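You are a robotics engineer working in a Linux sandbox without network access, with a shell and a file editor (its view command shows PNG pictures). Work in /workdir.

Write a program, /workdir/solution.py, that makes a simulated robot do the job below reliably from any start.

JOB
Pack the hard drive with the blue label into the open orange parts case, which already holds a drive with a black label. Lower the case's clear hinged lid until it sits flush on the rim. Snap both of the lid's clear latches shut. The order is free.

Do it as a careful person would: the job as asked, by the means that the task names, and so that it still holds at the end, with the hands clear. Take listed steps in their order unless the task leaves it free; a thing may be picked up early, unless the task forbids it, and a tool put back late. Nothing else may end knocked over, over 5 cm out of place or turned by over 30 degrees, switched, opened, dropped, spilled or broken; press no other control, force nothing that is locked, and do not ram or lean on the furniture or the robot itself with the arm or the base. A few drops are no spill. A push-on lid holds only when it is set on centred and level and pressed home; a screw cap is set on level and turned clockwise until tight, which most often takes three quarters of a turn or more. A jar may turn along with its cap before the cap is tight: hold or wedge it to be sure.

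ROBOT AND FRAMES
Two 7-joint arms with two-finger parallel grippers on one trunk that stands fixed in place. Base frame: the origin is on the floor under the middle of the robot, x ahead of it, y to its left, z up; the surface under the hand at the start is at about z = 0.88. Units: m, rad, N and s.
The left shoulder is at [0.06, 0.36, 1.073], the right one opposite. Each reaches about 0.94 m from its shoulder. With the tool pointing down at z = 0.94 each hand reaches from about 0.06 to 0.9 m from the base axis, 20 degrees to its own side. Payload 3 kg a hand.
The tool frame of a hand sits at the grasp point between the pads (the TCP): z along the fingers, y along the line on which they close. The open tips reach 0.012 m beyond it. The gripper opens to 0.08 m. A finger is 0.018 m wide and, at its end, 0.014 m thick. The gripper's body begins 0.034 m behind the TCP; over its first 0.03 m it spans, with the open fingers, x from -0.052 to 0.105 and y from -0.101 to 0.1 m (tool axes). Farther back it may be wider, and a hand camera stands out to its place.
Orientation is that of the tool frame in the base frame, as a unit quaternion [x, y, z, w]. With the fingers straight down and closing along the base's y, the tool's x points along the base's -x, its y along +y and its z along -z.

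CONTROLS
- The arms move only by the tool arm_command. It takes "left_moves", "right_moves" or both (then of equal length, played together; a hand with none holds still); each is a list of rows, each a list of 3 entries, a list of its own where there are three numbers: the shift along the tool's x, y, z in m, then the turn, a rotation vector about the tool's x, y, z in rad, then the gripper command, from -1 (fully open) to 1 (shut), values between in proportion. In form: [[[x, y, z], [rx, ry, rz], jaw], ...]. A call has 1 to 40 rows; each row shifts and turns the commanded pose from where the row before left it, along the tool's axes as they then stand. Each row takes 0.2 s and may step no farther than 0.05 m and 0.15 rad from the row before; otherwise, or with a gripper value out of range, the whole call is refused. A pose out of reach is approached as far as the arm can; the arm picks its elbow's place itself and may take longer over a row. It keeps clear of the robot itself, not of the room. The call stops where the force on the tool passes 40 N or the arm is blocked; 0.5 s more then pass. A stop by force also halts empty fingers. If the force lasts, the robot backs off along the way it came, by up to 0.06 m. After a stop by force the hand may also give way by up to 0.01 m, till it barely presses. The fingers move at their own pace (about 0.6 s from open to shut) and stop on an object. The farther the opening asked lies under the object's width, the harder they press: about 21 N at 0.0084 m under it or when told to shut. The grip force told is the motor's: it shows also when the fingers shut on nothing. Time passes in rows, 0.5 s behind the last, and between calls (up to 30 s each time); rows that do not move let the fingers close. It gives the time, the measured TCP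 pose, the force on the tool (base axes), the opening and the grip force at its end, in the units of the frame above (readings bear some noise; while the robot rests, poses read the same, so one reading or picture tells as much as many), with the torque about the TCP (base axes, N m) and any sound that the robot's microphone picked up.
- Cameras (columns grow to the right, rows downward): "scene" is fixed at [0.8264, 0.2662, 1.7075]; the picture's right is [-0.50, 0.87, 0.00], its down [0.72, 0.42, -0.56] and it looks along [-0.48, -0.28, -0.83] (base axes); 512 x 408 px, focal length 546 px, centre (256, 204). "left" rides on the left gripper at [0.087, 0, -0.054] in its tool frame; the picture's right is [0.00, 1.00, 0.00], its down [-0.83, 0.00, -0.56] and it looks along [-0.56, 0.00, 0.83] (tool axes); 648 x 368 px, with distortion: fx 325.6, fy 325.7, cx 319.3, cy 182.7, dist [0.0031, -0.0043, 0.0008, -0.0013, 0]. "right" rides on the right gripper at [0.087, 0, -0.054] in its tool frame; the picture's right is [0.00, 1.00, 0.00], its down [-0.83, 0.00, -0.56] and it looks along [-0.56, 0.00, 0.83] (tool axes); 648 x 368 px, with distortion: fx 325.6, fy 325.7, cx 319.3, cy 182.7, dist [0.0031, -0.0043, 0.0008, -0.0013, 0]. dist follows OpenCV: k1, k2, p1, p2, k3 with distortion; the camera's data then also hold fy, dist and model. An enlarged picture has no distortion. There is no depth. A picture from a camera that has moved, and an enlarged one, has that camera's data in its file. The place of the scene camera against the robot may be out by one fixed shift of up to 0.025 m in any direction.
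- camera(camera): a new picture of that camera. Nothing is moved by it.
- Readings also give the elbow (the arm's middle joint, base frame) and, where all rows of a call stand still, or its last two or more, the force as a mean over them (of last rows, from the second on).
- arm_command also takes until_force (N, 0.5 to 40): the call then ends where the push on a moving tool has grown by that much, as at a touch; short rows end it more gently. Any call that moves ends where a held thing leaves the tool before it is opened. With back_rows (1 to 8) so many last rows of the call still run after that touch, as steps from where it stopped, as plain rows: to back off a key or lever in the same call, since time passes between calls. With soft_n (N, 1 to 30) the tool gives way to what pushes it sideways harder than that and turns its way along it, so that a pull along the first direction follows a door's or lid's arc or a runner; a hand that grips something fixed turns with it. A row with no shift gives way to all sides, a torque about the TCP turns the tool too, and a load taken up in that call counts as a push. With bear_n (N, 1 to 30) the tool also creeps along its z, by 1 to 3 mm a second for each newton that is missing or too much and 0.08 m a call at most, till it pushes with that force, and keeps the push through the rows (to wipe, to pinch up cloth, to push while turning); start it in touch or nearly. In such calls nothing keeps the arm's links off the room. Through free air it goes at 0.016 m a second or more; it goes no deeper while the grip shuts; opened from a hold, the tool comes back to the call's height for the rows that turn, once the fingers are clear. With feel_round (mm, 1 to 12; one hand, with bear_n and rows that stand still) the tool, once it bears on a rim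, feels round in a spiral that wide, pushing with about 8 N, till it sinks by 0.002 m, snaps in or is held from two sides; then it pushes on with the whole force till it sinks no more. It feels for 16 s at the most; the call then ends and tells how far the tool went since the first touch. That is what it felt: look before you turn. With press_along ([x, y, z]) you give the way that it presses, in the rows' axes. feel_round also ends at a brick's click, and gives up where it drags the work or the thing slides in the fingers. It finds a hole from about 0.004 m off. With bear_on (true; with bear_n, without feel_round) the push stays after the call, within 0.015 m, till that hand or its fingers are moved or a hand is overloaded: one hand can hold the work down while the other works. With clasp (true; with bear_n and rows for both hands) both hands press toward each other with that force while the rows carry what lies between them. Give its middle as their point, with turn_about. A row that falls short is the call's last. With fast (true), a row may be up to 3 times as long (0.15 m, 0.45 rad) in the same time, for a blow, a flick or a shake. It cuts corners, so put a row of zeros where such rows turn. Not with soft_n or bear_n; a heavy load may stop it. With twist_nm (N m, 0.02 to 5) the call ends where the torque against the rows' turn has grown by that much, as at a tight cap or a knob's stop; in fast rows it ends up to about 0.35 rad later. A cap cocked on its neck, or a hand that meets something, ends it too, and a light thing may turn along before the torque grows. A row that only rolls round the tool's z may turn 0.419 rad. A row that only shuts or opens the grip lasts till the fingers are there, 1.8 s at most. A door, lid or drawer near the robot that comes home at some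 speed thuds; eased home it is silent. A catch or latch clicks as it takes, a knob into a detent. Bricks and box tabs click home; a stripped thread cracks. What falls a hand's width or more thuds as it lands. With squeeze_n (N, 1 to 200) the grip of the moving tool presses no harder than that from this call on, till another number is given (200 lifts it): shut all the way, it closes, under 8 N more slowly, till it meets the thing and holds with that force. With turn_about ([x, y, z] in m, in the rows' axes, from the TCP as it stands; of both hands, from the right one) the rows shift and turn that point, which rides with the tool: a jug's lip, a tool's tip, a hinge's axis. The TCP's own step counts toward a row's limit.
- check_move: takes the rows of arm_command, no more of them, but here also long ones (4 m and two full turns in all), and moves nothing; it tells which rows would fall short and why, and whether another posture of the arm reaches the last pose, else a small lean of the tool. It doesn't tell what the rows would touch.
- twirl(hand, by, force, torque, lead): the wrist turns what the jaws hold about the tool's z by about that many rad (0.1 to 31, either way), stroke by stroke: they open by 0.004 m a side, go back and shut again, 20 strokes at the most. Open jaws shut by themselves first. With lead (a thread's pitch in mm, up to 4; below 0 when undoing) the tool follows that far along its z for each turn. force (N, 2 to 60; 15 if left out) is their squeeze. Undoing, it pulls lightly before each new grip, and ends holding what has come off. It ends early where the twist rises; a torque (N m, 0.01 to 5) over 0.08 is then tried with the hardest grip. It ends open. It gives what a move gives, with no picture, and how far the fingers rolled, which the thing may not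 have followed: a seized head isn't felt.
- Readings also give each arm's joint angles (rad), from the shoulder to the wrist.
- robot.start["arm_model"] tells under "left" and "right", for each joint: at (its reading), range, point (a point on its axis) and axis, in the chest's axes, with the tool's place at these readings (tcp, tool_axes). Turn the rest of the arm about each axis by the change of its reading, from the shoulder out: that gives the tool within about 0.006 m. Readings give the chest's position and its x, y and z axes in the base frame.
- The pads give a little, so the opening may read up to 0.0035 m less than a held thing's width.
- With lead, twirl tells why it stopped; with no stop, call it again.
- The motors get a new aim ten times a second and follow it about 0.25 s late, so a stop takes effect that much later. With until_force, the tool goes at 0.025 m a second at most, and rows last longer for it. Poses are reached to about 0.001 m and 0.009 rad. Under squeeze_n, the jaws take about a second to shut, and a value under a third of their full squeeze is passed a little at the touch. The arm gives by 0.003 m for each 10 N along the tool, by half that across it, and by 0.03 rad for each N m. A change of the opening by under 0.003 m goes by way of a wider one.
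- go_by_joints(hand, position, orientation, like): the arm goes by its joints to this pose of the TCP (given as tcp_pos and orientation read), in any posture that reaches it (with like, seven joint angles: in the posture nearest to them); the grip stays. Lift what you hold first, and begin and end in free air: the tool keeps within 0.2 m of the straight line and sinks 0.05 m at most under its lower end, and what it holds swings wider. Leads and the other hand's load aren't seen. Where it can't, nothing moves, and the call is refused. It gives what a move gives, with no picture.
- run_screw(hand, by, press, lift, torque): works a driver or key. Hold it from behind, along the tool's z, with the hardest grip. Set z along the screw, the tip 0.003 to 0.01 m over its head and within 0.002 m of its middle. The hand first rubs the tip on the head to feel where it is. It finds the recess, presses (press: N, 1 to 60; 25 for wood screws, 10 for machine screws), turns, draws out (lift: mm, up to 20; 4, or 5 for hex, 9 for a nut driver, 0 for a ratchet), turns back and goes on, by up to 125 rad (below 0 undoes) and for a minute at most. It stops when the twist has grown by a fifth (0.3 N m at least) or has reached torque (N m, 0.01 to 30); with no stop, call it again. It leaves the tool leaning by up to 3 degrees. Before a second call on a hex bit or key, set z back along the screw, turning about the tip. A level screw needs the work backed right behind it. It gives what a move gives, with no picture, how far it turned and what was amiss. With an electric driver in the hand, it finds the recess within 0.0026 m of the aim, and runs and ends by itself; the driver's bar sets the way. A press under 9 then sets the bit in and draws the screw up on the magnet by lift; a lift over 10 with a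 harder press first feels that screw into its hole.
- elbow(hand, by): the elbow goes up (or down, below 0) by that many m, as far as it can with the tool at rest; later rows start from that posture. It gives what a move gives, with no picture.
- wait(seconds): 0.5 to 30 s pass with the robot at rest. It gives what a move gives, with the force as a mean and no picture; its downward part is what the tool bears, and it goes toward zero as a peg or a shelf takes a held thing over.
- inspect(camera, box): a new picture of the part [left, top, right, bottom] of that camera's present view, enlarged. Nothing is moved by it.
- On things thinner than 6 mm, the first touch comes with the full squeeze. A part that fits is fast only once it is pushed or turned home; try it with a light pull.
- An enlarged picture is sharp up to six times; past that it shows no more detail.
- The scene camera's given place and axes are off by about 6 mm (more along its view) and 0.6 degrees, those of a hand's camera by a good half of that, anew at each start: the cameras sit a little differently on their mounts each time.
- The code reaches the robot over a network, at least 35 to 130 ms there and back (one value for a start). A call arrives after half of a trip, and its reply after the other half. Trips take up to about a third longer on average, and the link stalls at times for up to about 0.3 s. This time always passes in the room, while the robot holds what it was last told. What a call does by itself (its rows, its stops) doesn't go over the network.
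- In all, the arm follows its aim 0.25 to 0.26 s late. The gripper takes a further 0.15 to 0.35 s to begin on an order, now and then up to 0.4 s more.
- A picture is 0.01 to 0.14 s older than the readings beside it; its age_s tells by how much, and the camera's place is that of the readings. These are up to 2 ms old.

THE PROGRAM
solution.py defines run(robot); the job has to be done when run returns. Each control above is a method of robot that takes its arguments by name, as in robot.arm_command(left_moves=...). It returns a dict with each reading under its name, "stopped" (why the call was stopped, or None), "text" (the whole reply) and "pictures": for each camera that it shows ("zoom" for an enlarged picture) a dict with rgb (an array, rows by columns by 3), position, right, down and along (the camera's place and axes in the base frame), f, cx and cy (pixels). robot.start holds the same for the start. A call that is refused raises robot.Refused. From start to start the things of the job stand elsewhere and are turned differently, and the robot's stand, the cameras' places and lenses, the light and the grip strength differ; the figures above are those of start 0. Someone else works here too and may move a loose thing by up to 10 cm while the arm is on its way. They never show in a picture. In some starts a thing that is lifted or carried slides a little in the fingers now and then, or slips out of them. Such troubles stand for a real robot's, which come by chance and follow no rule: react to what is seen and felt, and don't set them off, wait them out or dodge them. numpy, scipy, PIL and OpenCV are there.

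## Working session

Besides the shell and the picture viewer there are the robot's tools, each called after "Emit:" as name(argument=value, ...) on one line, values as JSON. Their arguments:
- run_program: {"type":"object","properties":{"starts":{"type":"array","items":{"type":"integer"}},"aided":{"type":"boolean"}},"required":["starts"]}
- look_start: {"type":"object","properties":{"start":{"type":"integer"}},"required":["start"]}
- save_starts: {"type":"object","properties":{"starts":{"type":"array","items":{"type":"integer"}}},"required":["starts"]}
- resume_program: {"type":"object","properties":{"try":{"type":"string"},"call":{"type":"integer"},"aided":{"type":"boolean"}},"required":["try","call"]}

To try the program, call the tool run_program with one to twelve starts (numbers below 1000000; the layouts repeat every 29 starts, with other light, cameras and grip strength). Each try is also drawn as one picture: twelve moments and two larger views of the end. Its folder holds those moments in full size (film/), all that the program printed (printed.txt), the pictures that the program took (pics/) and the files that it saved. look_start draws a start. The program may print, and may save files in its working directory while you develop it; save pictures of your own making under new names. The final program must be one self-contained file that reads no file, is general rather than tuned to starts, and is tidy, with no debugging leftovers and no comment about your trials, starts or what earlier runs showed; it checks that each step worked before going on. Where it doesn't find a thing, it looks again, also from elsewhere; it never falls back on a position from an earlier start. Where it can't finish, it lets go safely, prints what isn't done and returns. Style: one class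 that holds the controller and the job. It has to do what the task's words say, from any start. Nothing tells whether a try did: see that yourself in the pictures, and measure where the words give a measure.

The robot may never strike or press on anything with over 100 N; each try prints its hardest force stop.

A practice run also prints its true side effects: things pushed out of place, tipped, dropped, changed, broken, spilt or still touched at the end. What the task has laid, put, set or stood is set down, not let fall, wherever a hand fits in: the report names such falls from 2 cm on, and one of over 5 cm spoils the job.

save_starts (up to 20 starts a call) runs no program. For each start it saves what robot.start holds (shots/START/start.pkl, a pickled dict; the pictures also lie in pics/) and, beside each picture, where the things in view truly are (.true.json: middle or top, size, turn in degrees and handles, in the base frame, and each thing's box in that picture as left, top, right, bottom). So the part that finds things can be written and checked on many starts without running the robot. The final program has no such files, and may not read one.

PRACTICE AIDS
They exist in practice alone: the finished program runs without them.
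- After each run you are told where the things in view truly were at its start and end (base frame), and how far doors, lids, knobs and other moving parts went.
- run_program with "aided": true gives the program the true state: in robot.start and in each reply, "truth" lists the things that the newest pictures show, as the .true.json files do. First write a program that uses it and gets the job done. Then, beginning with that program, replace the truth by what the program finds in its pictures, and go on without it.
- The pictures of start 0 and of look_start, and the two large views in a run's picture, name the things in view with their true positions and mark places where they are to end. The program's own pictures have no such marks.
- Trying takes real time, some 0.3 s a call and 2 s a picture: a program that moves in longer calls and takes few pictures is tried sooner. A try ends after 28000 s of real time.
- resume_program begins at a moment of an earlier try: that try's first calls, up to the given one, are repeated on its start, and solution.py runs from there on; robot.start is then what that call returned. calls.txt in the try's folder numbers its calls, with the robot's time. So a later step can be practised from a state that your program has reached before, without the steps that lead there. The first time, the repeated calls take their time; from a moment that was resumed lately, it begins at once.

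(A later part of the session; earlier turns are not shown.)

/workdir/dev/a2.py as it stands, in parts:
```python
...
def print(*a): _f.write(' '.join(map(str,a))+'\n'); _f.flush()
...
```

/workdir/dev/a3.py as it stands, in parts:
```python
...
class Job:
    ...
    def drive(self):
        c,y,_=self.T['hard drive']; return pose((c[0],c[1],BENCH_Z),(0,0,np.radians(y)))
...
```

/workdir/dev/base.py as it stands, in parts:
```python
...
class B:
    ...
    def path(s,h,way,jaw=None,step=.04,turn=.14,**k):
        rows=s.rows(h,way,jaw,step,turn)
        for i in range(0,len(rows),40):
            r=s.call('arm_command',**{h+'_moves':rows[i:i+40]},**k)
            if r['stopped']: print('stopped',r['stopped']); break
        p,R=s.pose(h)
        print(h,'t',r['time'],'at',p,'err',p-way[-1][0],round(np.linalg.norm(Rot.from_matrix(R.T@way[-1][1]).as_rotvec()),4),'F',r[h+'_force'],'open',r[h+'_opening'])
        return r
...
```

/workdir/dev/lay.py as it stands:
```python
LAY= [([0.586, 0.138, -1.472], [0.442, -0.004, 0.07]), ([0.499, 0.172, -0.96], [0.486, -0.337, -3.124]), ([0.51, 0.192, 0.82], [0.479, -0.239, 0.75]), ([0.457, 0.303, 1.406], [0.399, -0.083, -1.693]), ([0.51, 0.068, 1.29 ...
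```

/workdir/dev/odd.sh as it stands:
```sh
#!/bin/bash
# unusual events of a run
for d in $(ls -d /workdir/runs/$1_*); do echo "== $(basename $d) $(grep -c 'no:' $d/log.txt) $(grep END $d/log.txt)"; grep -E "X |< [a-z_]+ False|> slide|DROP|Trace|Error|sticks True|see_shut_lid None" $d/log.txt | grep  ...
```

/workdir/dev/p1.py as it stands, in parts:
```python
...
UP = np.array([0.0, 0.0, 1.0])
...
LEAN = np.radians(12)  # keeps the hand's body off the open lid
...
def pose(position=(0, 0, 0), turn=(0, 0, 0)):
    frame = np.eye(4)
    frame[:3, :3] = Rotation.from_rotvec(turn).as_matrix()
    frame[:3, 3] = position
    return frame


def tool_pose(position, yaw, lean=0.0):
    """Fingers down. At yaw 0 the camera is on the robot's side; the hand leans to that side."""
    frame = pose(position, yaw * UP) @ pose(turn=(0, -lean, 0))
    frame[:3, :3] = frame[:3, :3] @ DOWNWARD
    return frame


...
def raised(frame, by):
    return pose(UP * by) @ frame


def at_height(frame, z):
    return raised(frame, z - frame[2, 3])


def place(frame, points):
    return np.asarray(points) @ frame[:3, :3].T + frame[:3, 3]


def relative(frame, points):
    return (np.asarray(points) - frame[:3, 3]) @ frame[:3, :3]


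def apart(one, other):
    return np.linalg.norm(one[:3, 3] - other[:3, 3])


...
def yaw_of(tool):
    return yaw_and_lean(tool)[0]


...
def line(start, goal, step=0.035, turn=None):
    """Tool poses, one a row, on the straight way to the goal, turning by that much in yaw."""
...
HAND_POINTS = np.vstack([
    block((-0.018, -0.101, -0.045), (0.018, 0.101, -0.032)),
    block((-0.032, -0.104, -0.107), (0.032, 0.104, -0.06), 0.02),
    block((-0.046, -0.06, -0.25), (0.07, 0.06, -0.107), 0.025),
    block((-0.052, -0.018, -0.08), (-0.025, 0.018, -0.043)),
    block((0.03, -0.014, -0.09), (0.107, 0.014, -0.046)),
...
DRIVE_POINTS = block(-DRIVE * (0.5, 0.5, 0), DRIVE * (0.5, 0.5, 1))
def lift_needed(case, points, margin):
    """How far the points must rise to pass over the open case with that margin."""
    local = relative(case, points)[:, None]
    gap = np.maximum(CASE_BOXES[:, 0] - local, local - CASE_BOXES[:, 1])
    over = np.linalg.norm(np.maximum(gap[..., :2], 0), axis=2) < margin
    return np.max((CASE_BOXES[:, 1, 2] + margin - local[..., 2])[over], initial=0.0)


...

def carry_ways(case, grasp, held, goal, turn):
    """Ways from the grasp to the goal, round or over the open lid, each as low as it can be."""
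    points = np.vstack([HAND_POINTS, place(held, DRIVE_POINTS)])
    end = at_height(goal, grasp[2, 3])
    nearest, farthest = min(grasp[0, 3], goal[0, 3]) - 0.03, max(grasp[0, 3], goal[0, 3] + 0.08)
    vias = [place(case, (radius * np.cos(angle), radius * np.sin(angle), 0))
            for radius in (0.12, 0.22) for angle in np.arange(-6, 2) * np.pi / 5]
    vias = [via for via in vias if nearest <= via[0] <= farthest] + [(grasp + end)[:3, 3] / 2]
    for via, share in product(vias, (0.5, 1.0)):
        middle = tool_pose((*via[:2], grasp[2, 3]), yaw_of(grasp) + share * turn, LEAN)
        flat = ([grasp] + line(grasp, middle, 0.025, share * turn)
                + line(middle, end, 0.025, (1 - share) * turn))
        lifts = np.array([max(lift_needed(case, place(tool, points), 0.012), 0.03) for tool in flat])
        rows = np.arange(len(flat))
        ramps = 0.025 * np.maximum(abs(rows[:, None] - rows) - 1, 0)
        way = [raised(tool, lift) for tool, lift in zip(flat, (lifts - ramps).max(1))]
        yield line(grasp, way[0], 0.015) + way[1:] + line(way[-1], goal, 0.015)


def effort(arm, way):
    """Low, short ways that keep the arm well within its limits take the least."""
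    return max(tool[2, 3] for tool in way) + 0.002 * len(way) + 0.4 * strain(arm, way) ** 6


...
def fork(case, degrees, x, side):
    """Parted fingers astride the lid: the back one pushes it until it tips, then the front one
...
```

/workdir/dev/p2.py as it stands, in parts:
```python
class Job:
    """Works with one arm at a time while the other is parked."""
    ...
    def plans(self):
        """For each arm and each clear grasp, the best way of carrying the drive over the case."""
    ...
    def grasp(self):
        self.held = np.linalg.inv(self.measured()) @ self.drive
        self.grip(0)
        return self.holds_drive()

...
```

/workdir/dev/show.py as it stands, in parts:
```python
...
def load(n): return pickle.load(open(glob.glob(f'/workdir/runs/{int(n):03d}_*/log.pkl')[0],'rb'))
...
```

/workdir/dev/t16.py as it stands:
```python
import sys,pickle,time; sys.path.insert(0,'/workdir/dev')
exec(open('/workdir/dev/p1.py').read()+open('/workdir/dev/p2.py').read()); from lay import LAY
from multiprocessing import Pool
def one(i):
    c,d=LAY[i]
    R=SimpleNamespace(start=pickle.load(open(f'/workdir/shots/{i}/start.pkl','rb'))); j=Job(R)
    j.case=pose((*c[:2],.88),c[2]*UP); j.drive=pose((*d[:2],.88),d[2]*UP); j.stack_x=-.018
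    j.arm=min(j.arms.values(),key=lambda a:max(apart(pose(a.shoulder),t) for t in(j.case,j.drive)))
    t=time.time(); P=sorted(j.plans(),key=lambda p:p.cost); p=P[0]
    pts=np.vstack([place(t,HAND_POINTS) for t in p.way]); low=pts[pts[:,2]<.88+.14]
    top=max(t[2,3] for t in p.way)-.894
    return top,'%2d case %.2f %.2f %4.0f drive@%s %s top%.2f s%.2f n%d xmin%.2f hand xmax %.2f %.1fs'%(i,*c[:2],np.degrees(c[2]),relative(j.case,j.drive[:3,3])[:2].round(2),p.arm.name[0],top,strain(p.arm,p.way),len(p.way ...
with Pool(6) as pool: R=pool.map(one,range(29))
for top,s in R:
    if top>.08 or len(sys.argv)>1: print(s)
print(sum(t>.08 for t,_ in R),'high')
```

```bash
cd /workdir && python - <<'E'
p=open('dev/p1.py').read()
old=p[p.index('def carry_ways('):p.index('def effort(')]
new='''def carry_ways(case, grasp, held, goal, turn):
    """Ways from the grasp to the goal, round or over the open lid, each as low as it can be."""
    points = np.vstack([HAND_POINTS, place(held, DRIVE_POINTS)])
    end = at_height(goal, grasp[2, 3])
    nearest, farthest = min(grasp[0, 3], goal[0, 3]) - 0.03, max(grasp[0, 3], goal[0, 3] + 0.08)
    vias = [place(case, (radius * np.cos(angle), radius * np.sin(angle) - 0.02, 0))
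            for radius in (0.11, 0.18, 0.25) for angle in np.arange(-5, 1) * np.pi / 5]
    vias = [via for via in vias if nearest <= via[0] <= farthest] + [(grasp + end)[:3, 3] / 2]
    for via, (before, after) in product(vias, ((0.5, 0.5), (1, 1), (0, 1))):
        arrival, departure = (tool_pose((*via[:2], grasp[2, 3]), yaw_of(grasp) + share * turn, LEAN)
                              for share in (before, after))
        flat = ([grasp] + line(grasp, arrival, 0.025, before * turn)
                + line(arrival, departure, 0.025, (after - before) * turn)
                + line(departure, end, 0.025, (1 - after) * turn))
        lifts = np.array([lift_needed(case, place(tool, points), 0.012) for tool in flat])
        rows = np.arange(len(flat))
        ramps = 0.025 * np.maximum(abs(rows[:, None] - rows) - 1, 0)
        way = [raised(tool, max(lift, 0.03)) for tool, lift in zip(flat, (lifts - ramps).max(1))]
        yield line(grasp, way[0], 0.015) + way[1:] + line(way[-1], goal, 0.015)


'''
p=p.replace(old,new); open('dev/p1.py','w').write(p)
E
python dev/t16.py all
```

```text
 0 case 0.59 0.14  -84 drive@[ 0.13 -0.16] l top0.06 s0.32 n15 xmin0.44 hand xmax 0.62 5.2s
 1 case 0.50 0.17  -55 drive@[ 0.41 -0.3 ] r top0.06 s0.50 n27 xmin0.48 hand xmax 0.56 2.1s
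 2 case 0.51 0.19   47 drive@[-0.34 -0.27] r top0.06 s0.46 n23 xmin0.48 hand xmax 0.62 2.3s
 3 case 0.46 0.30   81 drive@[-0.39 -0.01] l top0.06 s0.55 n22 xmin0.40 hand xmax 0.59 3.4s
 4 case 0.51 0.07   74 drive@[-0.27 -0.13] r top0.06 s0.17 n18 xmin0.51 hand xmax 0.70 3.1s
 5 case 0.49 0.16   66 drive@[-0.39 -0.13] r top0.06 s0.41 n22 xmin0.46 hand xmax 0.62 3.1s
 6 case 0.48 0.04 -173 drive@[0.08 0.26] l top0.21 s0.66 n35 xmin0.43 hand xmax 0.60 2.9s
 7 case 0.40 0.17  130 drive@[-0.28  0.27] r top0.21 s0.44 n24 xmin0.37 hand xmax 0.54 3.6s
 8 case 0.53 0.14  136 drive@[-0.25  0.04] r top0.06 s0.84 n18 xmin0.54 hand xmax 0.79 4.2s
 9 case 0.47 -0.10 -169 drive@[0.02 0.29] r top0.21 s1.15 n29 xmin0.48 hand xmax 0.60 2.5s
10 case 0.47 0.07  -79 drive@[ 0.44 -0.01] r top0.06 s0.45 n25 xmin0.46 hand xmax 0.59 2.3s
11 case 0.54 0.11    2 drive@[ 0.   -0.32] r top0.06 s0.30 n20 xmin0.52 hand xmax 0.69 1.8s
12 case 0.48 0.17  126 drive@[-0.27  0.22] l top0.18 s0.15 n22 xmin0.46 hand xmax 0.62 3.3s
13 case 0.50 0.03  149 drive@[-0.24  0.36] r top0.21 s0.96 n33 xmin0.51 hand xmax 0.69 3.0s
14 case 0.43 0.16   54 drive@[-0.18 -0.14] r top0.06 s0.01 n15 xmin0.42 hand xmax 0.56 1.3s
15 case 0.56 0.26  -94 drive@[ 0.44 -0.08] l top0.06 s0.35 n26 xmin0.46 hand xmax 0.61 6.1s
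16 case 0.42 -0.12   13 drive@[-0.11 -0.22] r top0.06 s0.89 n32 xmin0.36 hand xmax 0.52 2.0s
17 case 0.49 -0.05  -83 drive@[ 0.34 -0.03] r top0.06 s0.41 n21 xmin0.48 hand xmax 0.60 2.3s
18 case 0.52 0.30 -115 drive@[0.52 0.18] l top0.13 s0.38 n31 xmin0.45 hand xmax 0.58 4.0s
19 case 0.49 0.03  127 drive@[-0.2   0.13] r top0.21 s0.50 n25 xmin0.50 hand xmax 0.63 2.7s
20 case 0.48 0.22  -54 drive@[ 0.19 -0.23] l top0.06 s0.27 n19 xmin0.40 hand xmax 0.55 2.5s
21 case 0.48 0.14   71 drive@[-0.4  -0.28] r top0.06 s0.20 n25 xmin0.48 hand xmax 0.72 4.4s
22 case 0.50 0.09    6 drive@[-0.02 -0.15] r top0.06 s0.24 n12 xmin0.48 hand xmax 0.61 0.9s
23 case 0.47 0.05 -101 drive@[0.25 0.08] r top0.21 s0.41 n31 xmin0.46 hand xmax 0.59 1.9s
24 case 0.47 0.07  -96 drive@[0.2  0.01] r top0.06 s0.33 n26 xmin0.44 hand xmax 0.57 1.5s
25 case 0.40 0.22  -91 drive@[0.33 0.09] r top0.06 s0.41 n22 xmin0.37 hand xmax 0.52 2.1s
26 case 0.48 0.23   60 drive@[-0.19 -0.17] r top0.06 s0.58 n16 xmin0.47 hand xmax 0.64 1.7s
27 case 0.44 -0.02   25 drive@[-0.16 -0.23] r top0.06 s0.47 n18 xmin0.39 hand xmax 0.54 1.4s
28 case 0.46 0.25  -99 drive@[0.32 0.13] r top0.06 s0.65 n31 xmin0.42 hand xmax 0.64 2.4s
8 high
```

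```bash
cd /workdir && cat > dev/t17.py <<'E'
import sys,pickle,time,json,glob; sys.path.insert(0,'/workdir/dev')
exec(open(sys.argv[1] if len(sys.argv)>1 else '/workdir/dev/p1.py').read()+open('/workdir/dev/p2.py').read()); from lay import LAY
def things(i):
    out=[]
    for f in glob.glob(f'/workdir/shots/{i}/pics/*.true.json'):
        d=json.load(open(f)); out+=d if isinstance(d,list) else d.get('things',[])
    return [t for t in out if 'centre' in t]
T={i:things(i) for i in range(29)}
U=('erase button','test button','screwdriver tray','router board','cell tester','disk eraser switch','preheater dial','monitor socket','steel bracket')
ref={}; off={0:np.zeros(3)}
for rep in range(2):
  for i in range(29):
    for t in T[i]:
        if t['name'] in ref and t['name'] in U and i not in off: off[i]=np.round((np.array(t['centre'])-ref[t['name']])/.05)*.05
    if i in off:
        for t in T[i]:
            if t['name'] in U: ref.setdefault(t['name'],np.array(t['centre'])-off[i])
B={}
for i in off:
    for t in T[i]:
        c=np.array(t['centre'])-off[i]
        if 'size' in t and len(t['size'])==3 and 'case' not in t['name'] and not(t['name']=='hard drive' and c[0]<.85): B[(t['name'],*np.round(c,2))]=(c,np.array(t['size']),np.radians(t.get('yaw',0)))
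print(len(off),len(B))
rng=np.random.default_rng(1)
for i in off:
    c,d=LAY[i]; s=[]
    j=Job(SimpleNamespace(start=pickle.load(open(f'/workdir/shots/{i}/start.pkl','rb'))))
    j.case=pose((*c[:2],.88),c[2]*UP); j.stack_x=-.018
    for k in range(3):
        a=rng.uniform(0,6.3); j.drive=pose((d[0]+(k>0)*.08*np.cos(a),d[1]+(k>0)*.08*np.sin(a),.88),d[2]*UP)
        if j.drive[0,3]>.69+off[i][0]: continue
        j.arm=min(j.arms.values(),key=lambda a:max(apart(pose(a.shoulder),t) for t in(j.case,j.drive)))
        P=sorted(j.plans(),key=lambda p:p.cost)
        if not P: continue
        p=P[0]; held=np.linalg.inv(p.descent[-1])@j.drive
        pts=np.vstack([place(t,np.vstack([HAND_POINTS,place(held,DRIVE_POINTS)])) for t in p.way[2:]])
        m=min((np.linalg.norm(np.maximum(abs(relative(pose(cc+off[i],y*UP),pts))-sz/2,0),axis=1).min(),key[0]) for key,(cc,sz,y) in B.items() if cc[0]<1 and abs(cc[1])<.7)
        if m[0]<.025: s.append('k%d %.3f %s'%(k,*m))
    if s: print(i,s)
E
python dev/t17.py; echo old; python dev/t17.py dev/p1_v29.py
```

```text
27 29
8 ['k0 0.017 flex offcut', 'k1 0.012 lithium cell']
9 ['k2 0.018 flex offcut']
10 ['k1 0.022 router board']
11 ['k0 0.021 lithium cell', 'k2 0.012 lithium cell']
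21 ['k1 0.015 router board']
22 ['k1 0.017 flex offcut']
28 ['k1 0.012 lithium cell']
old
27 29
8 ['k0 0.014 flex offcut', 'k1 0.012 lithium cell']
9 ['k2 0.018 flex offcut']
10 ['k1 0.022 router board']
11 ['k0 0.022 lithium cell', 'k2 0.012 lithium cell']
21 ['k1 0.015 router board']
22 ['k1 0.017 flex offcut']
28 ['k1 0.012 lithium cell']
```

```bash
cd /workdir && cat dev/p1.py dev/p2.py dev/dbg.py > solution.py && python -c "import solution" && rm -f log.txt
```

```text
(no output)
```

Emit:
run_program(starts=[66,76,82,83,86,70,65,77])

```text
start 66: the program ran to its end; ended at 138 s after 104 calls; force stops 0; side effects: none; picture: runs/030_start66/film.png
truly, at the start (base frame, m): hard drive middle [0.679, -0.058, 0.885], turned -28.0 degrees; orange parts case top [0.527, 0.142, 0.883], turned 136.0 degrees; parts case lid middle [0.484, 0.097, 0.988], turned to 92.0 degrees (shut 0.0, open 92.0); left case latch middle [0.527, 0.055, 1.064], turned to 80.0 degrees (shut 0.0, open 80.0); right case latch middle [0.439, 0.139, 1.064], turned to 80.0 degrees (shut 0.0, open 80.0); parts case middle [0.529, 0.144, 0.903], turned 136.0 degrees; hard drive middle [0.553, 0.117, 0.889], turned 136.0 degrees; board fragment middle [0.7, 0.25, 0.884], turned -90.0 degrees; disk eraser switch middle [0.807, 0.206, 0.974], turned to -22.0 degrees (shut -22.0, open 22.0); precision screwdriver middle [0.53, 0.521, 0.891], turned -93.0 degrees; lithium cell middle [0.685, -0.18, 0.889], turned -90.0 degrees; flex offcut middle [0.689, 0.03, 0.888], turned 44.0 degrees; precision screwdriver middle [0.531, 0.547, 0.891], turned -93.0 degrees; monitor socket middle [0.77, 0.285, 0.886], turned -23.0 degrees; screwdriver tray middle [0.532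, 0.559, 0.9], turned -93.0 degrees; lithium cell middle [0.719, -0.18, 0.889], turned -90.0 degrees
truly, at the end (base frame, m): parts case lid middle [0.527, 0.141, 0.932], turned to -0.0 degrees (shut 0.0, open 92.0); left case latch middle [0.613, 0.146, 0.917], turned to -0.0 degrees (shut 0.0, open 80.0); right case latch middle [0.523, 0.229, 0.917], turned to -0.0 degrees (shut 0.0, open 80.0); parts case middle [0.528, 0.143, 0.903], turned 137.0 degrees; board fragment middle [0.7, 0.25, 0.884], turned -90.0 degrees; flex offcut middle [0.689, 0.03, 0.888], turned 44.0 degrees; disk eraser switch middle [0.807, 0.206, 0.974], turned to -22.0 degrees (shut -22.0, open 22.0); steel bracket middle [0.745, 0.039, 0.884], turned 111.0 degrees; monitor socket middle [0.77, 0.285, 0.886], turned -23.0 degrees; disk eraser drawer middle [0.861, 0.14, 0.909], slid to 0.0 (shut 0.0, open 0.125); precision screwdriver middle [0.53, 0.521, 0.891], turned -93.0 degrees
truly, parts that move: parts case lid turns from 0 (shut) to 92 (open) degrees: 92 at the start, -0 to 92 on the way, -0 at the end; left case latch turns from 0 (shut) to 80 (open) degrees: 80 at the start, -0 to 80 on the way, -0 at the end; right case latch turns from 0 (shut) to 80 (open) degrees: 80 at the start, -0 to 80 on the way, -0 at the end; disk eraser switch turns from -22 (shut) to 22 (open) degrees: -22 at the start, -22 to -22 on the way, -22 at the end; erase button slides from 0 (shut) to 3 (open) mm: -0 at the start, -0 to -0 on the way, -0 at the end; test button slides from 0 (shut) to 3 (open) mm: -0 at the start, -0 to -0 on the way, -0 at the end; disk eraser drawer slides from 0 (shut) to 125 (open) mm: 0 at the start, 0 to 0 on the way, 0 at the end
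The drive is packed, the lid is flush and both latches are shut.

start 76: the program ran to its end; ended at 123 s after 94 calls; force stops 0; side effects: none; picture: runs/030_start76/film.png
truly, at the start (base frame, m): hard drive middle [0.462, -0.252, 0.885], turned 114.0 degrees; orange parts case top [0.515, 0.297, 0.883], turned -115.0 degrees; parts case lid middle [0.571, 0.271, 0.988], turned to 92.0 degrees (shut 0.0, open 92.0); left case latch middle [0.597, 0.325, 1.064], turned to 80.0 degrees (shut 0.0, open 80.0); right case latch middle [0.546, 0.214, 1.064], turned to 80.0 degrees (shut 0.0, open 80.0); flex offcut middle [0.689, 0.08, 0.888], turned 44.0 degrees; precision screwdriver middle [0.53, 0.571, 0.891], turned -93.0 degrees; screwdriver tray middle [0.532, 0.609, 0.9], turned -93.0 degrees; precision screwdriver middle [0.531, 0.597, 0.891], turned -93.0 degrees; lithium cell middle [0.685, -0.13, 0.889], turned -90.0 degrees; precision screwdriver middle [0.533, 0.623, 0.891], turned -93.0 degrees; plastic offcut middle [0.627, 0.651, 0.922], turned -145.0 degrees; erase button middle [0.811, 0.126, 0.977], slid to -0.0 (shut 0.0, open 0.003); parts case middle [0.513, 0.298, 0.903], turned -115.0 degrees; hard drive middle [0.53, 0.33, 0.889], turned -115.0 degrees; lithium cell middle [0.719, -0.13, 0.889], turned -90.0 degrees
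truly, at the end (base frame, m): parts case lid middle [0.521, 0.294, 0.932], turned to -0.0 degrees (shut 0.0, open 92.0); left case latch middle [0.491, 0.375, 0.917], turned to -0.0 degrees (shut 0.0, open 80.0); right case latch middle [0.438, 0.265, 0.917], turned to -0.0 degrees (shut 0.0, open 80.0); parts case middle [0.519, 0.295, 0.903], turned -116.0 degrees; board fragment middle [0.7, 0.3, 0.884], turned -90.0 degrees; erase button middle [0.811, 0.126, 0.977], slid to -0.0 (shut 0.0, open 0.003); flex offcut middle [0.689, 0.08, 0.888], turned 44.0 degrees; steel bracket middle [0.745, 0.089, 0.884], turned 111.0 degrees; disk eraser drawer middle [0.861, 0.19, 0.909], slid to 0.0 (shut 0.0, open 0.125)
truly, parts that move: parts case lid turns from 0 (shut) to 92 (open) degrees: 92 at the start, -0 to 92 on the way, -0 at the end; left case latch turns from 0 (shut) to 80 (open) degrees: 80 at the start, -0 to 80 on the way, -0 at the end; right case latch turns from 0 (shut) to 80 (open) degrees: 80 at the start, -0 to 80 on the way, -0 at the end; erase button slides from 0 (shut) to 3 (open) mm: -0 at the start, -0 to -0 on the way, -0 at the end; laptop lid turns from 0 (shut) to 120 (open) degrees: -0 at the start, -0 to -0 on the way, -0 at the end; disk eraser switch turns from -22 (shut) to 22 (open) degrees: -22 at the start, -22 to -22 on the way, -22 at the end; disk eraser drawer slides from 0 (shut) to 125 (open) mm: 0 at the start, 0 to 0 on the way, 0 at the end; scrap scale tare button slides from 0 (shut) to 2 (open) mm: -0 at the start, -0 to -0 on the way, -0 at the end
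The drive is packed, the lid is flush and both latches are shut.

start 82: the program ran to its end; ended at 123 s after 91 calls; force stops 0; side effects: none; picture: runs/030_start82/film.png
truly, at the start (base frame, m): hard drive middle [0.46, -0.122, 0.885], turned -82.0 degrees; orange parts case top [0.474, 0.075, 0.883], turned -96.0 degrees; parts case lid middle [0.535, 0.068, 0.988], turned to 92.0 degrees (shut 0.0, open 92.0); left case latch middle [0.543, 0.128, 1.064], turned to 80.0 degrees (shut 0.0, open 80.0); right case latch middle [0.53, 0.007, 1.064], turned to 80.0 degrees (shut 0.0, open 80.0); disk eraser switch middle [0.707, 0.206, 0.974], turned to -22.0 degrees (shut -22.0, open 22.0); hard drive middle [0.478, 0.111, 0.889], turned -96.0 degrees; parts case middle [0.472, 0.075, 0.903], turned -96.0 degrees; erase button middle [0.711, 0.076, 0.977], slid to -0.0 (shut 0.0, open 0.003); lithium cell middle [0.585, -0.18, 0.889], turned -90.0 degrees; board fragment middle [0.6, 0.25, 0.884], turned -90.0 degrees; lithium cell middle [0.619, -0.18, 0.889], turned -90.0 degrees; test button middle [0.701, -0.116, 0.909], slid to -0.0 (shut 0.0, open 0.003); lithium cell middle [0.653, -0.18, 0.889], turned -90.0 degrees; flex offcut middle [0.589, 0.03, 0.888], turned 44.0 degrees; monitor socket middle [0.67, 0.285, 0.886], turned -23.0 degrees
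truly, at the end (base frame, m): hard drive middle [0.479, 0.095, 0.898], turned 173.0 degrees; orange parts case top [0.477, 0.075, 0.883], turned -97.0 degrees; parts case lid middle [0.477, 0.075, 0.932], turned to -0.0 degrees (shut 0.0, open 92.0); left case latch middle [0.422, 0.141, 0.917], turned to -0.0 degrees (shut 0.0, open 80.0); right case latch middle [0.408, 0.02, 0.917], turned to -0.0 degrees (shut 0.0, open 80.0); parts case middle [0.474, 0.075, 0.903], turned -97.0 degrees; hard drive middle [0.481, 0.11, 0.889], turned -97.0 degrees; flex offcut middle [0.589, 0.03, 0.888], turned 44.0 degrees; erase button middle [0.711, 0.076, 0.977], slid to -0.0 (shut 0.0, open 0.003); screwdriver tray middle [0.432, 0.559, 0.9], turned -93.0 degrees; steel bracket middle [0.645, 0.039, 0.884], turned 111.0 degrees; precision screwdriver middle [0.431, 0.547, 0.891], turned -93.0 degrees; precision screwdriver middle [0.433, 0.573, 0.891], turned -93.0 degrees; precision screwdriver middle [0.43, 0.521, 0.891], turned -93.0 degrees; disk eraser switch middle [0.707, 0.206, 0.974], turned to -22.0 degrees (shut -22.0, open 22.0); plastic offcut middle [0.527, 0.601, 0.922], turned -145.0 degrees
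truly, parts that move: parts case lid turns from 0 (shut) to 92 (open) degrees: 92 at the start, -0 to 92 on the way, -0 at the end; left case latch turns from 0 (shut) to 80 (open) degrees: 80 at the start, -0 to 80 on the way, -0 at the end; right case latch turns from 0 (shut) to 80 (open) degrees: 80 at the start, -0 to 80 on the way, -0 at the end; disk eraser switch turns from -22 (shut) to 22 (open) degrees: -22 at the start, -22 to -22 on the way, -22 at the end; erase button slides from 0 (shut) to 3 (open) mm: -0 at the start, -0 to -0 on the way, -0 at the end; test button slides from 0 (shut) to 3 (open) mm: -0 at the start, -0 to -0 on the way, -0 at the end; disk eraser drawer slides from 0 (shut) to 125 (open) mm: 0 at the start, 0 to 0 on the way, 0 at the end; cell tester spring contact slides from 0 (shut) to 11 (open) mm: -0 at the start, -0 to -0 on the way, -0 at the end
The drive is packed, the lid is flush and both latches are shut.

start 83: the program ran to its end; ended at 147 s after 108 calls; force stops 0; side effects: none; picture: runs/030_start83/film.png
truly, at the start (base frame, m): hard drive middle [0.474, -0.116, 0.885], turned 176.0 degrees; orange parts case top [0.396, 0.218, 0.883], turned -92.0 degrees; parts case lid middle [0.458, 0.216, 0.988], turned to 92.0 degrees (shut 0.0, open 92.0); left case latch middle [0.46, 0.276, 1.064], turned to 80.0 degrees (shut 0.0, open 80.0); right case latch middle [0.457, 0.154, 1.064], turned to 80.0 degrees (shut 0.0, open 80.0); hard drive middle [0.397, 0.254, 0.889], turned -92.0 degrees; parts case middle [0.394, 0.218, 0.903], turned -92.0 degrees; precision screwdriver middle [0.48, 0.571, 0.891], turned -93.0 degrees; screwdriver tray middle [0.482, 0.609, 0.9], turned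 -93.0 degrees; precision screwdriver middle [0.481, 0.597, 0.891], turned -93.0 degrees; precision screwdriver middle [0.483, 0.623, 0.891], turned -93.0 degrees; plastic offcut middle [0.577, 0.651, 0.922], turned -145.0 degrees; board fragment middle [0.65, 0.3, 0.884], turned -90.0 degrees; erase button middle [0.761, 0.126, 0.977], slid to -0.0 (shut 0.0, open 0.003); board fragment middle [0.618, 0.607, 0.896], turned 131.0 degrees; flex offcut middle [0.639, 0.08, 0.888], turned 44.0 degrees
truly, at the end (base frame, m): hard drive middle [0.4, 0.238, 0.898], turned 179.0 degrees; orange parts case top [0.4, 0.219, 0.883], turned -91.0 degrees; parts case lid middle [0.4, 0.219, 0.932], turned to -0.0 degrees (shut 0.0, open 92.0); left case latch middle [0.338, 0.279, 0.917], turned to -0.0 degrees (shut 0.0, open 80.0); right case latch middle [0.337, 0.157, 0.917], turned to -0.0 degrees (shut 0.0, open 80.0); parts case middle [0.397, 0.219, 0.903], turned -91.0 degrees; hard drive middle [0.4, 0.255, 0.889], turned -91.0 degrees; screwdriver tray middle [0.482, 0.609, 0.9], turned -93.0 degrees; flex offcut middle [0.639, 0.08, 0.888], turned 44.0 degrees; board fragment middle [0.65, 0.3, 0.884], turned -90.0 degrees; steel bracket middle [0.695, 0.089, 0.884], turned 111.0 degrees; monitor socket middle [0.72, 0.335, 0.886], turned -23.0 degrees
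truly, parts that move: parts case lid turns from 0 (shut) to 92 (open) degrees: 92 at the start, -0 to 92 on the way, -0 at the end; left case latch turns from 0 (shut) to 80 (open) degrees: 80 at the start, -0 to 80 on the way, -0 at the end; right case latch turns from 0 (shut) to 80 (open) degrees: 80 at the start, -0 to 80 on the way, -0 at the end; erase button slides from 0 (shut) to 3 (open) mm: -0 at the start, -0 to -0 on the way, -0 at the end; laptop lid turns from 0 (shut) to 120 (open) degrees: -0 at the start, -0 to -0 on the way, -0 at the end; disk eraser switch turns from -22 (shut) to 22 (open) degrees: -22 at the start, -22 to -22 on the way, -22 at the end; test button slides from 0 (shut) to 3 (open) mm: -0 at the start, -0 to -0 on the way, -0 at the end; preheater dial turns from 0 (shut) to 120 (open) degrees: 0 at the start, 0 to 0 on the way, 0 at the end
The drive is packed, the lid is flush and both latches are shut.

start 86: the program ran to its end; ended at 149 s after 119 calls; force stops 0; side effects: none; picture: runs/030_start86/film.png
truly, at the start (base frame, m): hard drive middle [0.531, -0.088, 0.885], turned 142.0 degrees; orange parts case top [0.461, 0.247, 0.883], turned -99.0 degrees; parts case lid middle [0.522, 0.237, 0.988], turned to 92.0 degrees (shut 0.0, open 92.0); left case latch middle [0.533, 0.296, 1.064], turned to 80.0 degrees (shut 0.0, open 80.0); right case latch middle [0.513, 0.176, 1.064], turned to 80.0 degrees (shut 0.0, open 80.0); precision screwdriver middle [0.48, 0.521, 0.891], turned -93.0 degrees; screwdriver tray middle [0.482, 0.559, 0.9], turned -93.0 degrees; precision screwdriver middle [0.481, 0.547, 0.891], turned -93.0 degrees; precision screwdriver middle [0.483, 0.573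, 0.891], turned -93.0 degrees; hard drive middle [0.467, 0.283, 0.889], turned -99.0 degrees; plastic offcut middle [0.577, 0.601, 0.922], turned -145.0 degrees; parts case middle [0.459, 0.247, 0.903], turned -99.0 degrees; board fragment middle [0.617, 0.557, 0.896], turned 131.0 degrees; antenna lead middle [0.413, 0.658, 0.868]; antenna lead middle [0.393, 0.664, 0.87]; erase button middle [0.761, 0.076, 0.977], slid to -0.0 (shut 0.0, open 0.003)
truly, at the end (base frame, m): hard drive middle [0.467, 0.269, 0.898], turned -8.0 degrees; orange parts case top [0.464, 0.247, 0.883], turned -98.0 degrees; parts case lid middle [0.464, 0.247, 0.932], turned to -0.0 degrees (shut 0.0, open 92.0); left case latch middle [0.411, 0.315, 0.917], turned to -0.0 degrees (shut 0.0, open 80.0); right case latch middle [0.393, 0.194, 0.917], turned to 0.1 degrees (shut 0.0, open 80.0); parts case middle [0.461, 0.247, 0.903], turned -98.0 degrees; hard drive middle [0.469, 0.282, 0.889], turned -98.0 degrees; antenna lead middle [0.393, 0.664, 0.87]; antenna lead middle [0.413, 0.658, 0.868]; board fragment middle [0.65, 0.25, 0.884], turned -90.0 degrees; screwdriver tray middle [0.482, 0.559, 0.9], turned -93.0 degrees; disk eraser switch middle [0.757, 0.206, 0.974], turned to -22.0 degrees (shut -22.0, open 22.0); precision screwdriver middle [0.481, 0.547, 0.891], turned -93.0 degrees; precision screwdriver middle [0.48, 0.521, 0.891], turned -93.0 degrees; precision screwdriver middle [0.483, 0.573, 0.891], turned -93.0 degrees; flex offcut middle [0.639, 0.03, 0.888], turned 44.0 degrees
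truly, parts that move: parts case lid turns from 0 (shut) to 92 (open) degrees: 92 at the start, -0 to 92 on the way, -0 at the end; left case latch turns from 0 (shut) to 80 (open) degrees: 80 at the start, -0 to 80 on the way, -0 at the end; right case latch turns from 0 (shut) to 80 (open) degrees: 80 at the start, 0.1 to 80 on the way, 0.1 at the end; erase button slides from 0 (shut) to 3 (open) mm: -0 at the start, -0 to -0 on the way, -0 at the end; laptop lid turns from 0 (shut) to 120 (open) degrees: -0 at the start, -0 to -0 on the way, -0 at the end; disk eraser switch turns from -22 (shut) to 22 (open) degrees: -22 at the start, -22 to -22 on the way, -22 at the end; test button slides from 0 (shut) to 3 (open) mm: -0 at the start, -0 to -0 on the way, -0 at the end; cell tester spring contact slides from 0 (shut) to 11 (open) mm: -0 at the start, -0 to -0 on the way, -0 at the end
The drive is packed, the lid is flush and both latches are shut.

start 70: the program ran to its end; ended at 166 s after 139 calls; force stops 0; side effects: none; picture: runs/030_start70/film.png
truly, at the start (base frame, m): hard drive middle [0.457, -0.174, 0.885], turned 50.0 degrees; orange parts case top [0.476, 0.172, 0.883], turned 126.0 degrees; parts case lid middle [0.426, 0.136, 0.988], turned to 92.0 degrees (shut 0.0, open 92.0); left case latch middle [0.46, 0.087, 1.064], turned to 80.0 degrees (shut 0.0, open 80.0); right case latch middle [0.389, 0.186, 1.064], turned to 80.0 degrees (shut 0.0, open 80.0); parts case middle [0.478, 0.173, 0.903], turned 126.0 degrees; precision screwdriver middle [0.48, 0.521, 0.891], turned -93.0 degrees; screwdriver tray middle [0.482, 0.559, 0.9], turned -93.0 degrees; precision screwdriver middle [0.481, 0.547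, 0.891], turned -93.0 degrees; hard drive middle [0.497, 0.143, 0.889], turned 126.0 degrees; precision screwdriver middle [0.483, 0.573, 0.891], turned -93.0 degrees; lithium cell middle [0.635, -0.18, 0.889], turned -90.0 degrees
truly, at the end (base frame, m): parts case lid middle [0.472, 0.17, 0.932], turned to -0.0 degrees (shut 0.0, open 92.0); left case latch middle [0.557, 0.155, 0.917], turned to -0.0 degrees (shut 0.0, open 80.0); right case latch middle [0.489, 0.256, 0.917], turned to 0.1 degrees (shut 0.0, open 80.0); parts case middle [0.474, 0.171, 0.903], turned 124.0 degrees; board fragment middle [0.65, 0.25, 0.884], turned -90.0 degrees; disk eraser switch middle [0.757, 0.206, 0.974], turned to -22.0 degrees (shut -22.0, open 22.0); flex offcut middle [0.639, 0.03, 0.888], turned 44.0 degrees; erase button middle [0.761, 0.076, 0.977], slid to -0.0 (shut 0.0, open 0.003); monitor socket middle [0.72, 0.285, 0.886], turned -23.0 degrees; steel bracket middle [0.695, 0.039, 0.884], turned 111.0 degrees; disk eraser drawer middle [0.811, 0.14, 0.909], slid to 0.0 (shut 0.0, open 0.125)
truly, parts that move: parts case lid turns from 0 (shut) to 92 (open) degrees: 92 at the start, -0 to 92 on the way, -0 at the end; left case latch turns from 0 (shut) to 80 (open) degrees: 80 at the start, -0 to 80 on the way, -0 at the end; right case latch turns from 0 (shut) to 80 (open) degrees: 80 at the start, 0.1 to 80 on the way, 0.1 at the end; laptop lid turns from 0 (shut) to 120 (open) degrees: -0 at the start, -0 to -0 on the way, -0 at the end; disk eraser switch turns from -22 (shut) to 22 (open) degrees: -22 at the start, -22 to -22 on the way, -22 at the end; erase button slides from 0 (shut) to 3 (open) mm: -0 at the start, -0 to -0 on the way, -0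 at the end; disk eraser drawer slides from 0 (shut) to 125 (open) mm: 0 at the start, 0 to 0 on the way, 0 at the end; cell tester spring contact slides from 0 (shut) to 11 (open) mm: -0 at the start, -0 to -0 on the way, -0 at the end
The drive is packed, the lid is flush and both latches are shut.

start 65: the program ran to its end; ended at 140 s after 108 calls; force stops 0; side effects: none; picture: runs/030_start65/film.png
truly, at the start (base frame, m): hard drive middle [0.366, -0.214, 0.885], turned 177.0 degrees; orange parts case top [0.396, 0.169, 0.883], turned 130.0 degrees; parts case lid middle [0.349, 0.13, 0.988], turned to 92.0 degrees (shut 0.0, open 92.0); left case latch middle [0.386, 0.083, 1.064], turned to 80.0 degrees (shut 0.0, open 80.0); right case latch middle [0.308, 0.176, 1.064], turned to 80.0 degrees (shut 0.0, open 80.0); erase button middle [0.711, 0.076, 0.977], slid to -0.0 (shut 0.0, open 0.003); flex offcut middle [0.589, 0.03, 0.888], turned 44.0 degrees; cell tester spring contact middle [0.78, -0.037, 0.944], slid to -0.0 (shut 0.0, open 0.011); test button middle [0.701, -0.116, 0.909], slid to -0.0 (shut 0.0, open 0.003); precision screwdriver middle [0.43, 0.521, 0.891], turned -93.0 degrees; steel bracket middle [0.645, 0.039, 0.884], turned 111.0 degrees; precision screwdriver middle [0.431, 0.547, 0.891], turned -93.0 degrees; lithium cell middle [0.585, -0.18, 0.889], turned -90.0 degrees; disk eraser switch middle [0.707, 0.206, 0.974], turned to -22.0 degrees (shut -22.0, open 22.0); lithium cell middle [0.619, -0.18, 0.889], turned -90.0 degrees; screwdriver tray middle [0.432, 0.559, 0.9], turned -93.0 degrees
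truly, at the end (base frame, m): parts case lid middle [0.395, 0.168, 0.932], turned to -0.0 degrees (shut 0.0, open 92.0); left case latch middle [0.481, 0.161, 0.917], turned to -0.0 degrees (shut 0.0, open 80.0); right case latch middle [0.404, 0.256, 0.917], turned to -0.0 degrees (shut 0.0, open 80.0); parts case middle [0.397, 0.17, 0.903], turned 129.0 degrees; board fragment middle [0.6, 0.25, 0.884], turned -90.0 degrees; disk eraser switch middle [0.707, 0.206, 0.974], turned to -22.0 degrees (shut -22.0, open 22.0); flex offcut middle [0.589, 0.03, 0.888], turned 44.0 degrees; monitor socket middle [0.67, 0.285, 0.886], turned -23.0 degrees; steel bracket middle [0.645, 0.039, 0.884], turned 111.0 degrees; usb socket middle [0.585, -0.54, 0.884], turned -140.0 degrees; flex offcut middle [0.583, -0.454, 0.887], turned 153.0 degrees; disk eraser drawer middle [0.761, 0.14, 0.909], slid to 0.0 (shut 0.0, open 0.125)
truly, parts that move: parts case lid turns from 0 (shut) to 92 (open) degrees: 92 at the start, -0 to 92 on the way, -0 at the end; left case latch turns from 0 (shut) to 80 (open) degrees: 80 at the start, -0 to 80 on the way, -0 at the end; right case latch turns from 0 (shut) to 80 (open) degrees: 80 at the start, -0 to 80 on the way, -0 at the end; erase button slides from 0 (shut) to 3 (open) mm: -0 at the start, -0 to -0 on the way, -0 at the end; cell tester spring contact slides from 0 (shut) to 11 (open) mm: -0 at the start, -0 to -0 on the way, -0 at the end; test button slides from 0 (shut) to 3 (open) mm: -0 at the start, -0 to -0 on the way, -0 at the end; disk eraser switch turns from -22 (shut) to 22 (open) degrees: -22 at the start, -22 to -22 on the way, -22 at the end; laptop lid turns from 0 (shut) to 120 (open) degrees: -0 at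 the start, -0 to -0 on the way, -0 at the end
The drive is packed, the lid is flush and both latches are shut.

start 77: the program ran to its end; ended at 145 s after 100 calls; force stops 0; side effects: none; picture: runs/030_start77/film.png
truly, at the start (base frame, m): hard drive middle [0.505, -0.21, 0.885], turned -172.0 degrees; orange parts case top [0.487, 0.028, 0.883], turned 127.0 degrees; parts case lid middle [0.438, -0.009, 0.988], turned to 92.0 degrees (shut 0.0, open 92.0); left case latch middle [0.473, -0.058, 1.064], turned to 80.0 degrees (shut 0.0, open 80.0); right case latch middle [0.4, 0.04, 1.064], turned to 80.0 degrees (shut 0.0, open 80.0); preheater dial middle [0.744, -0.326, 0.91], turned to 0.0 degrees (shut 0.0, open 120.0); router board middle [0.66, -0.31, 0.887], turned -90.0 degrees; lithium cell middle [0.635, -0.18, 0.889], turned -90.0 degrees; choke coil middle [0.65, -0.385, 0.883], turned 86.0 degrees; lithium cell middle [0.669, -0.18, 0.889], turned -90.0 degrees; lithium cell middle [0.703, -0.18, 0.889], turned -90.0 degrees; flex offcut middle [0.633, -0.454, 0.887], turned 153.0 degrees; test button middle [0.751, -0.116, 0.909], slid to -0.0 (shut 0.0, open 0.003); board preheater middle [0.84, -0.27, 0.916], turned -90.0 degrees; disk eraser switch middle [0.757, 0.206, 0.974], turned to -22.0 degrees (shut -22.0, open 22.0); scrap scale tare button middle [0.694, -0.535, 0.899], slid to -0.0 (shut 0.0, open 0.002)
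truly, at the end (base frame, m): parts case lid middle [0.486, 0.027, 0.932], turned to -0.0 degrees (shut 0.0, open 92.0); left case latch middle [0.572, 0.017, 0.917], turned to -0.0 degrees (shut 0.0, open 80.0); right case latch middle [0.498, 0.114, 0.917], turned to -0.0 degrees (shut 0.0, open 80.0); parts case middle [0.488, 0.029, 0.903], turned 127.0 degrees; flex offcut middle [0.639, 0.03, 0.888], turned 44.0 degrees; erase button middle [0.761, 0.076, 0.977], slid to -0.0 (shut 0.0, open 0.003); steel bracket middle [0.695, 0.039, 0.884], turned 111.0 degrees; lithium cell middle [0.635, -0.18, 0.889], turned -90.0 degrees; board fragment middle [0.65, 0.25, 0.884], turned -90.0 degrees; lithium cell middle [0.669, -0.18, 0.889], turned -90.0 degrees; test button middle [0.751, -0.116, 0.909], slid to -0.0 (shut 0.0, open 0.003); lithium cell middle [0.703, -0.18, 0.889], turned -90.0 degrees; disk eraser drawer middle [0.811, 0.14, 0.909], slid to 0.0 (shut 0.0, open 0.125); cell tester middle [0.82, -0.07, 0.912], turned -90.0 degrees
truly, parts that move: parts case lid turns from 0 (shut) to 92 (open) degrees: 92 at the start, -0 to 92 on the way, -0 at the end; left case latch turns from 0 (shut) to 80 (open) degrees: 80 at the start, -0 to 80 on the way, -0 at the end; right case latch turns from 0 (shut) to 80 (open) degrees: 80 at the start, -0 to 80 on the way, -0 at the end; preheater dial turns from 0 (shut) to 120 (open) degrees: 0 at the start, 0 to 0 on the way, 0 at the end; test button slides from 0 (shut) to 3 (open) mm: -0 at the start, -0 to -0 on the way, -0 at the end; disk eraser switch turns from -22 (shut) to 22 (open) degrees: -22 at the start, -22 to -22 on the way, -22 at the end; scrap scale tare button slides from 0 (shut) to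 2 (open) mm: -0 at the start, -0 to -0 on the way, -0 at the end; erase button slides from 0 (shut) to 3 (open) mm: -0 at the start, -0 to -0 on the way, -0 at the end
The drive is packed, the lid is flush and both latches are shut.
```

```bash
cd /workdir && dev/odd.sh 030 120; grep -h "< choose_plan" runs/030_*/log.txt | cut -c1-80
```

```text
== 030_start65 0 END 140.4 cpu 3.2 pics 17
== 030_start66 0 END 137.9 cpu 3.4 pics 17
== 030_start70 0 END 165.5 cpu 5.2 pics 25
X arm_command 41.8 stopped in row 13 (left hand): the held thing left the tool; the commanded pose is now the  thud
< carry False q [ 0.4  0.1  0.2  1.9  0.2  1.2 -1.9]
< close_in False q [ 0.3  0.4  0.5  2.   0.   0.8 -1.6] drive [0.495 -0.068 -0.0003 46 t0]
== 030_start76 1 END 123.0 cpu 2.8 pics 14
== 030_start77 0 END 144.6 cpu 2.9 pics 17
X arm_command 105.9 stopped in row 24 (left hand): the force on the tool changed by as much as was asked; the   thud
== 030_start82 0 END 123.1 cpu 2.2 pics 14
== 030_start83 0 END 146.5 cpu 2.7 pics 18
X arm_command 109.2 stopped in row 24 (right hand): the force on the tool changed by as much as was asked; the  thud
== 030_start86 12 END 148.8 cpu 2.5 pics 18
< choose_plan plan right yaw 3.09 cost 1.15 strain 0.46 top 0.220 n 24 q [ 0.4  
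< choose_plan plan right yaw 2.67 cost 1.14 strain 0.84 top 0.072 n 18 q [ 0.3  
< choose_plan plan left yaw 4.01 cost 1.13 strain 0.15 top 0.194 n 22 q [ 0.6 -0
< choose_plan plan left yaw 3.95 cost 1.12 strain 0.02 top 0.194 n 24 q [ 0.3  0
< choose_plan plan left yaw 3.94 cost 1.15 strain 0.06 top 0.220 n 23 q [ 0.2  0
< choose_plan plan left yaw 1.99 cost 1.71 strain 0.97 top 0.179 n 40 q [ 0.2 -0
< choose_plan plan right yaw -3.01 cost 1.16 strain 0.50 top 0.220 n 25 q [ 0.3 
< choose_plan plan right yaw 1.72 cost 1.01 strain 0.33 top 0.072 n 26 q [ 0.4  
< choose_plan plan right yaw 6.20 cost 1.03 strain 0.41 top 0.073 n 23 q [ 0.6  
< choose_plan plan right yaw 2.48 cost 1.08 strain 0.66 top 0.073 n 31 q [ 0.7  
```

```bash
cd /workdir && grep -B2 " 109.2 s" runs/030_start83/calls.txt; grep -B2 " 105.9 s" runs/030_start77/calls.txt; grep -h "> lower_lid" runs/030_start{83,77}/log.txt; cat > dev/r1.py <<'E'

def run(robot):
    I=np.eye(4); X,SIDE=0.061,1; H='right'
    import os
    X,SIDE=PARAMS
    S=SimpleNamespace(last=fork(I,3,X,SIDE))
    def go(angles,**o):
        rows=[]
        for a in angles:
            t=fork(I,a,X,SIDE); s=np.linalg.inv(S.last)@t; S.last=t
            rows.append([s[:3,3].tolist(),Rotation.from_matrix(s[:3,:3]).as_rotvec().tolist(),0.0])
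        return robot.arm_command(**{H+'_moves':rows},**o)
    ang=lambda:[t['now'] for t in robot.camera(camera=H)['truth'] if 'case l' in t['name']]
    print(3,ang())
    A=np.arange(2.75,-3.1,-.25)
    for k in range(0,24,3):
        r=go(A[k:k+3],until_force=4); print(A[k+2],r[H+'_tcp_pos'],r[H+'_force'],r.get('heard'),bool(r['stopped']),ang())
E
(cat dev/p1.py dev/r1.py; grep -h "> lower_lid" runs/030_start83/log.txt | awk '{print "PARAMS=("$4","$5")"}') > solution.py; tail -1 solution.py
```

```text
75 101.8 s arm_command
76 103.8 s arm_command
77 109.2 s arm_command
67 98.3 s arm_command
68 100.3 s arm_command
69 105.9 s arm_command
> lower_lid 92 0.0610 1 t=84.4 r
> lower_lid 92 0.0610 1 t=78.9 l
PARAMS=(0.0610,1)
```

Emit:
resume_program(try="030_start83", call=76, aided=true)

```text
start 83: the program ran to its end; ended at 114 s after 17 calls; force stops 0; side effects: orange case lid is still touched; picture: runs/031_start83/film.png
truly, at the start (base frame, m): hard drive middle [0.474, -0.116, 0.885], turned 176.0 degrees; orange parts case top [0.396, 0.218, 0.883], turned -92.0 degrees; parts case lid middle [0.458, 0.216, 0.988], turned to 92.0 degrees (shut 0.0, open 92.0); left case latch middle [0.46, 0.276, 1.064], turned to 80.0 degrees (shut 0.0, open 80.0); right case latch middle [0.457, 0.154, 1.064], turned to 80.0 degrees (shut 0.0, open 80.0); hard drive middle [0.397, 0.254, 0.889], turned -92.0 degrees; parts case middle [0.394, 0.218, 0.903], turned -92.0 degrees; precision screwdriver middle [0.48, 0.571, 0.891], turned -93.0 degrees; screwdriver tray middle [0.482, 0.609, 0.9], turned -93.0 degrees; precision screwdriver middle [0.481, 0.597, 0.891], turned -93.0 degrees; precision screwdriver middle [0.483, 0.623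, 0.891], turned -93.0 degrees; plastic offcut middle [0.577, 0.651, 0.922], turned -145.0 degrees; board fragment middle [0.65, 0.3, 0.884], turned -90.0 degrees; erase button middle [0.761, 0.126, 0.977], slid to -0.0 (shut 0.0, open 0.003); board fragment middle [0.618, 0.607, 0.896], turned 131.0 degrees; flex offcut middle [0.639, 0.08, 0.888], turned 44.0 degrees
truly, at the end (base frame, m): orange parts case top [0.399, 0.218, 0.883], turned -91.0 degrees; parts case lid middle [0.399, 0.218, 0.932], turned to -0.0 degrees (shut 0.0, open 92.0); left case latch middle [0.323, 0.279, 0.93], turned to 79.9 degrees (shut 0.0, open 80.0); right case latch middle [0.322, 0.157, 0.93], turned to 78.6 degrees (shut 0.0, open 80.0); parts case middle [0.396, 0.218, 0.903], turned -91.0 degrees; hard drive middle [0.399, 0.254, 0.889], turned -91.0 degrees; flex offcut middle [0.639, 0.08, 0.888], turned 44.0 degrees; antenna lead middle [0.393, 0.714, 0.87]; screwdriver tray middle [0.482, 0.609, 0.9], turned -93.0 degrees; antenna lead middle [0.413, 0.708, 0.868]; precision screwdriver middle [0.48, 0.571, 0.891], turned -93.0 degrees; precision screwdriver middle [0.481, 0.597, 0.891], turned -93.0 degrees; board fragment middle [0.65, 0.3, 0.884], turned -90.0 degrees; precision screwdriver middle [0.483, 0.623, 0.891], turned -93.0 degrees; steel bracket middle [0.695, 0.089, 0.884], turned 111.0 degrees; plastic offcut middle [0.577, 0.651, 0.922], turned -145.0 degrees
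truly, parts that move: parts case lid turns from 0 (shut) to 92 (open) degrees: 92 at the start, -0 to 92 on the way, -0 at the end; left case latch turns from 0 (shut) to 80 (open) degrees: 80 at the start, 79.9 to 80 on the way, 79.9 at the end; right case latch turns from 0 (shut) to 80 (open) degrees: 80 at the start, 78.6 to 80 on the way, 78.6 at the end; erase button slides from 0 (shut) to 3 (open) mm: -0 at the start, -0 to -0 on the way, -0 at the end; laptop lid turns from 0 (shut) to 120 (open) degrees: -0 at the start, -0 to -0 on the way, -0 at the end; disk eraser switch turns from -22 (shut) to 22 (open) degrees: -22 at the start, -22 to -22 on the way, -22 at the end; test button slides from 0 (shut) to 3 (open) mm: -0 at the start, -0 to -0 on the way, -0 at the end; preheater dial turns from 0 (shut) to 120 (open) degrees: 0 at the start, 0 to 0 on the way, 0 at the end
3 [2.5, 79.9, 80.0]
2.25 [0.3262, 0.1574, 0.9426] [-0.6, -1.2, 0.5] None False [1.4, 79.9, 80.0]
1.5 [0.3255, 0.1581, 0.9416] [-0.4, -0.2, -0.7] None False [0.6, 79.9, 80.0]
0.75 [0.3262, 0.1575, 0.9395] [-0.5, 0.2, -0.2] None False [-0.0, 79.9, 78.9]
0.0 [0.3261, 0.1573, 0.9378] [0.3, 0.9, 0.0] None False [-0.0, 79.9, 78.7]
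-0.75 [0.3254, 0.158, 0.9358] [0.0, 0.1, 0.1] None False [-0.0, 79.9, 78.7]
-1.5 [0.3262, 0.1569, 0.9349] [0.5, 0.3, 0.0] None False [-0.0, 79.9, 78.7]
-2.25 [0.3261, 0.1569, 0.9333] [1.0, -0.9, -0.5] None True [-0.0, 79.9, 78.6]
-3.0 [0.3258, 0.1569, 0.9333] [-0.1, -0.1, 1.2] None True [-0.0, 79.9, 78.6]
```

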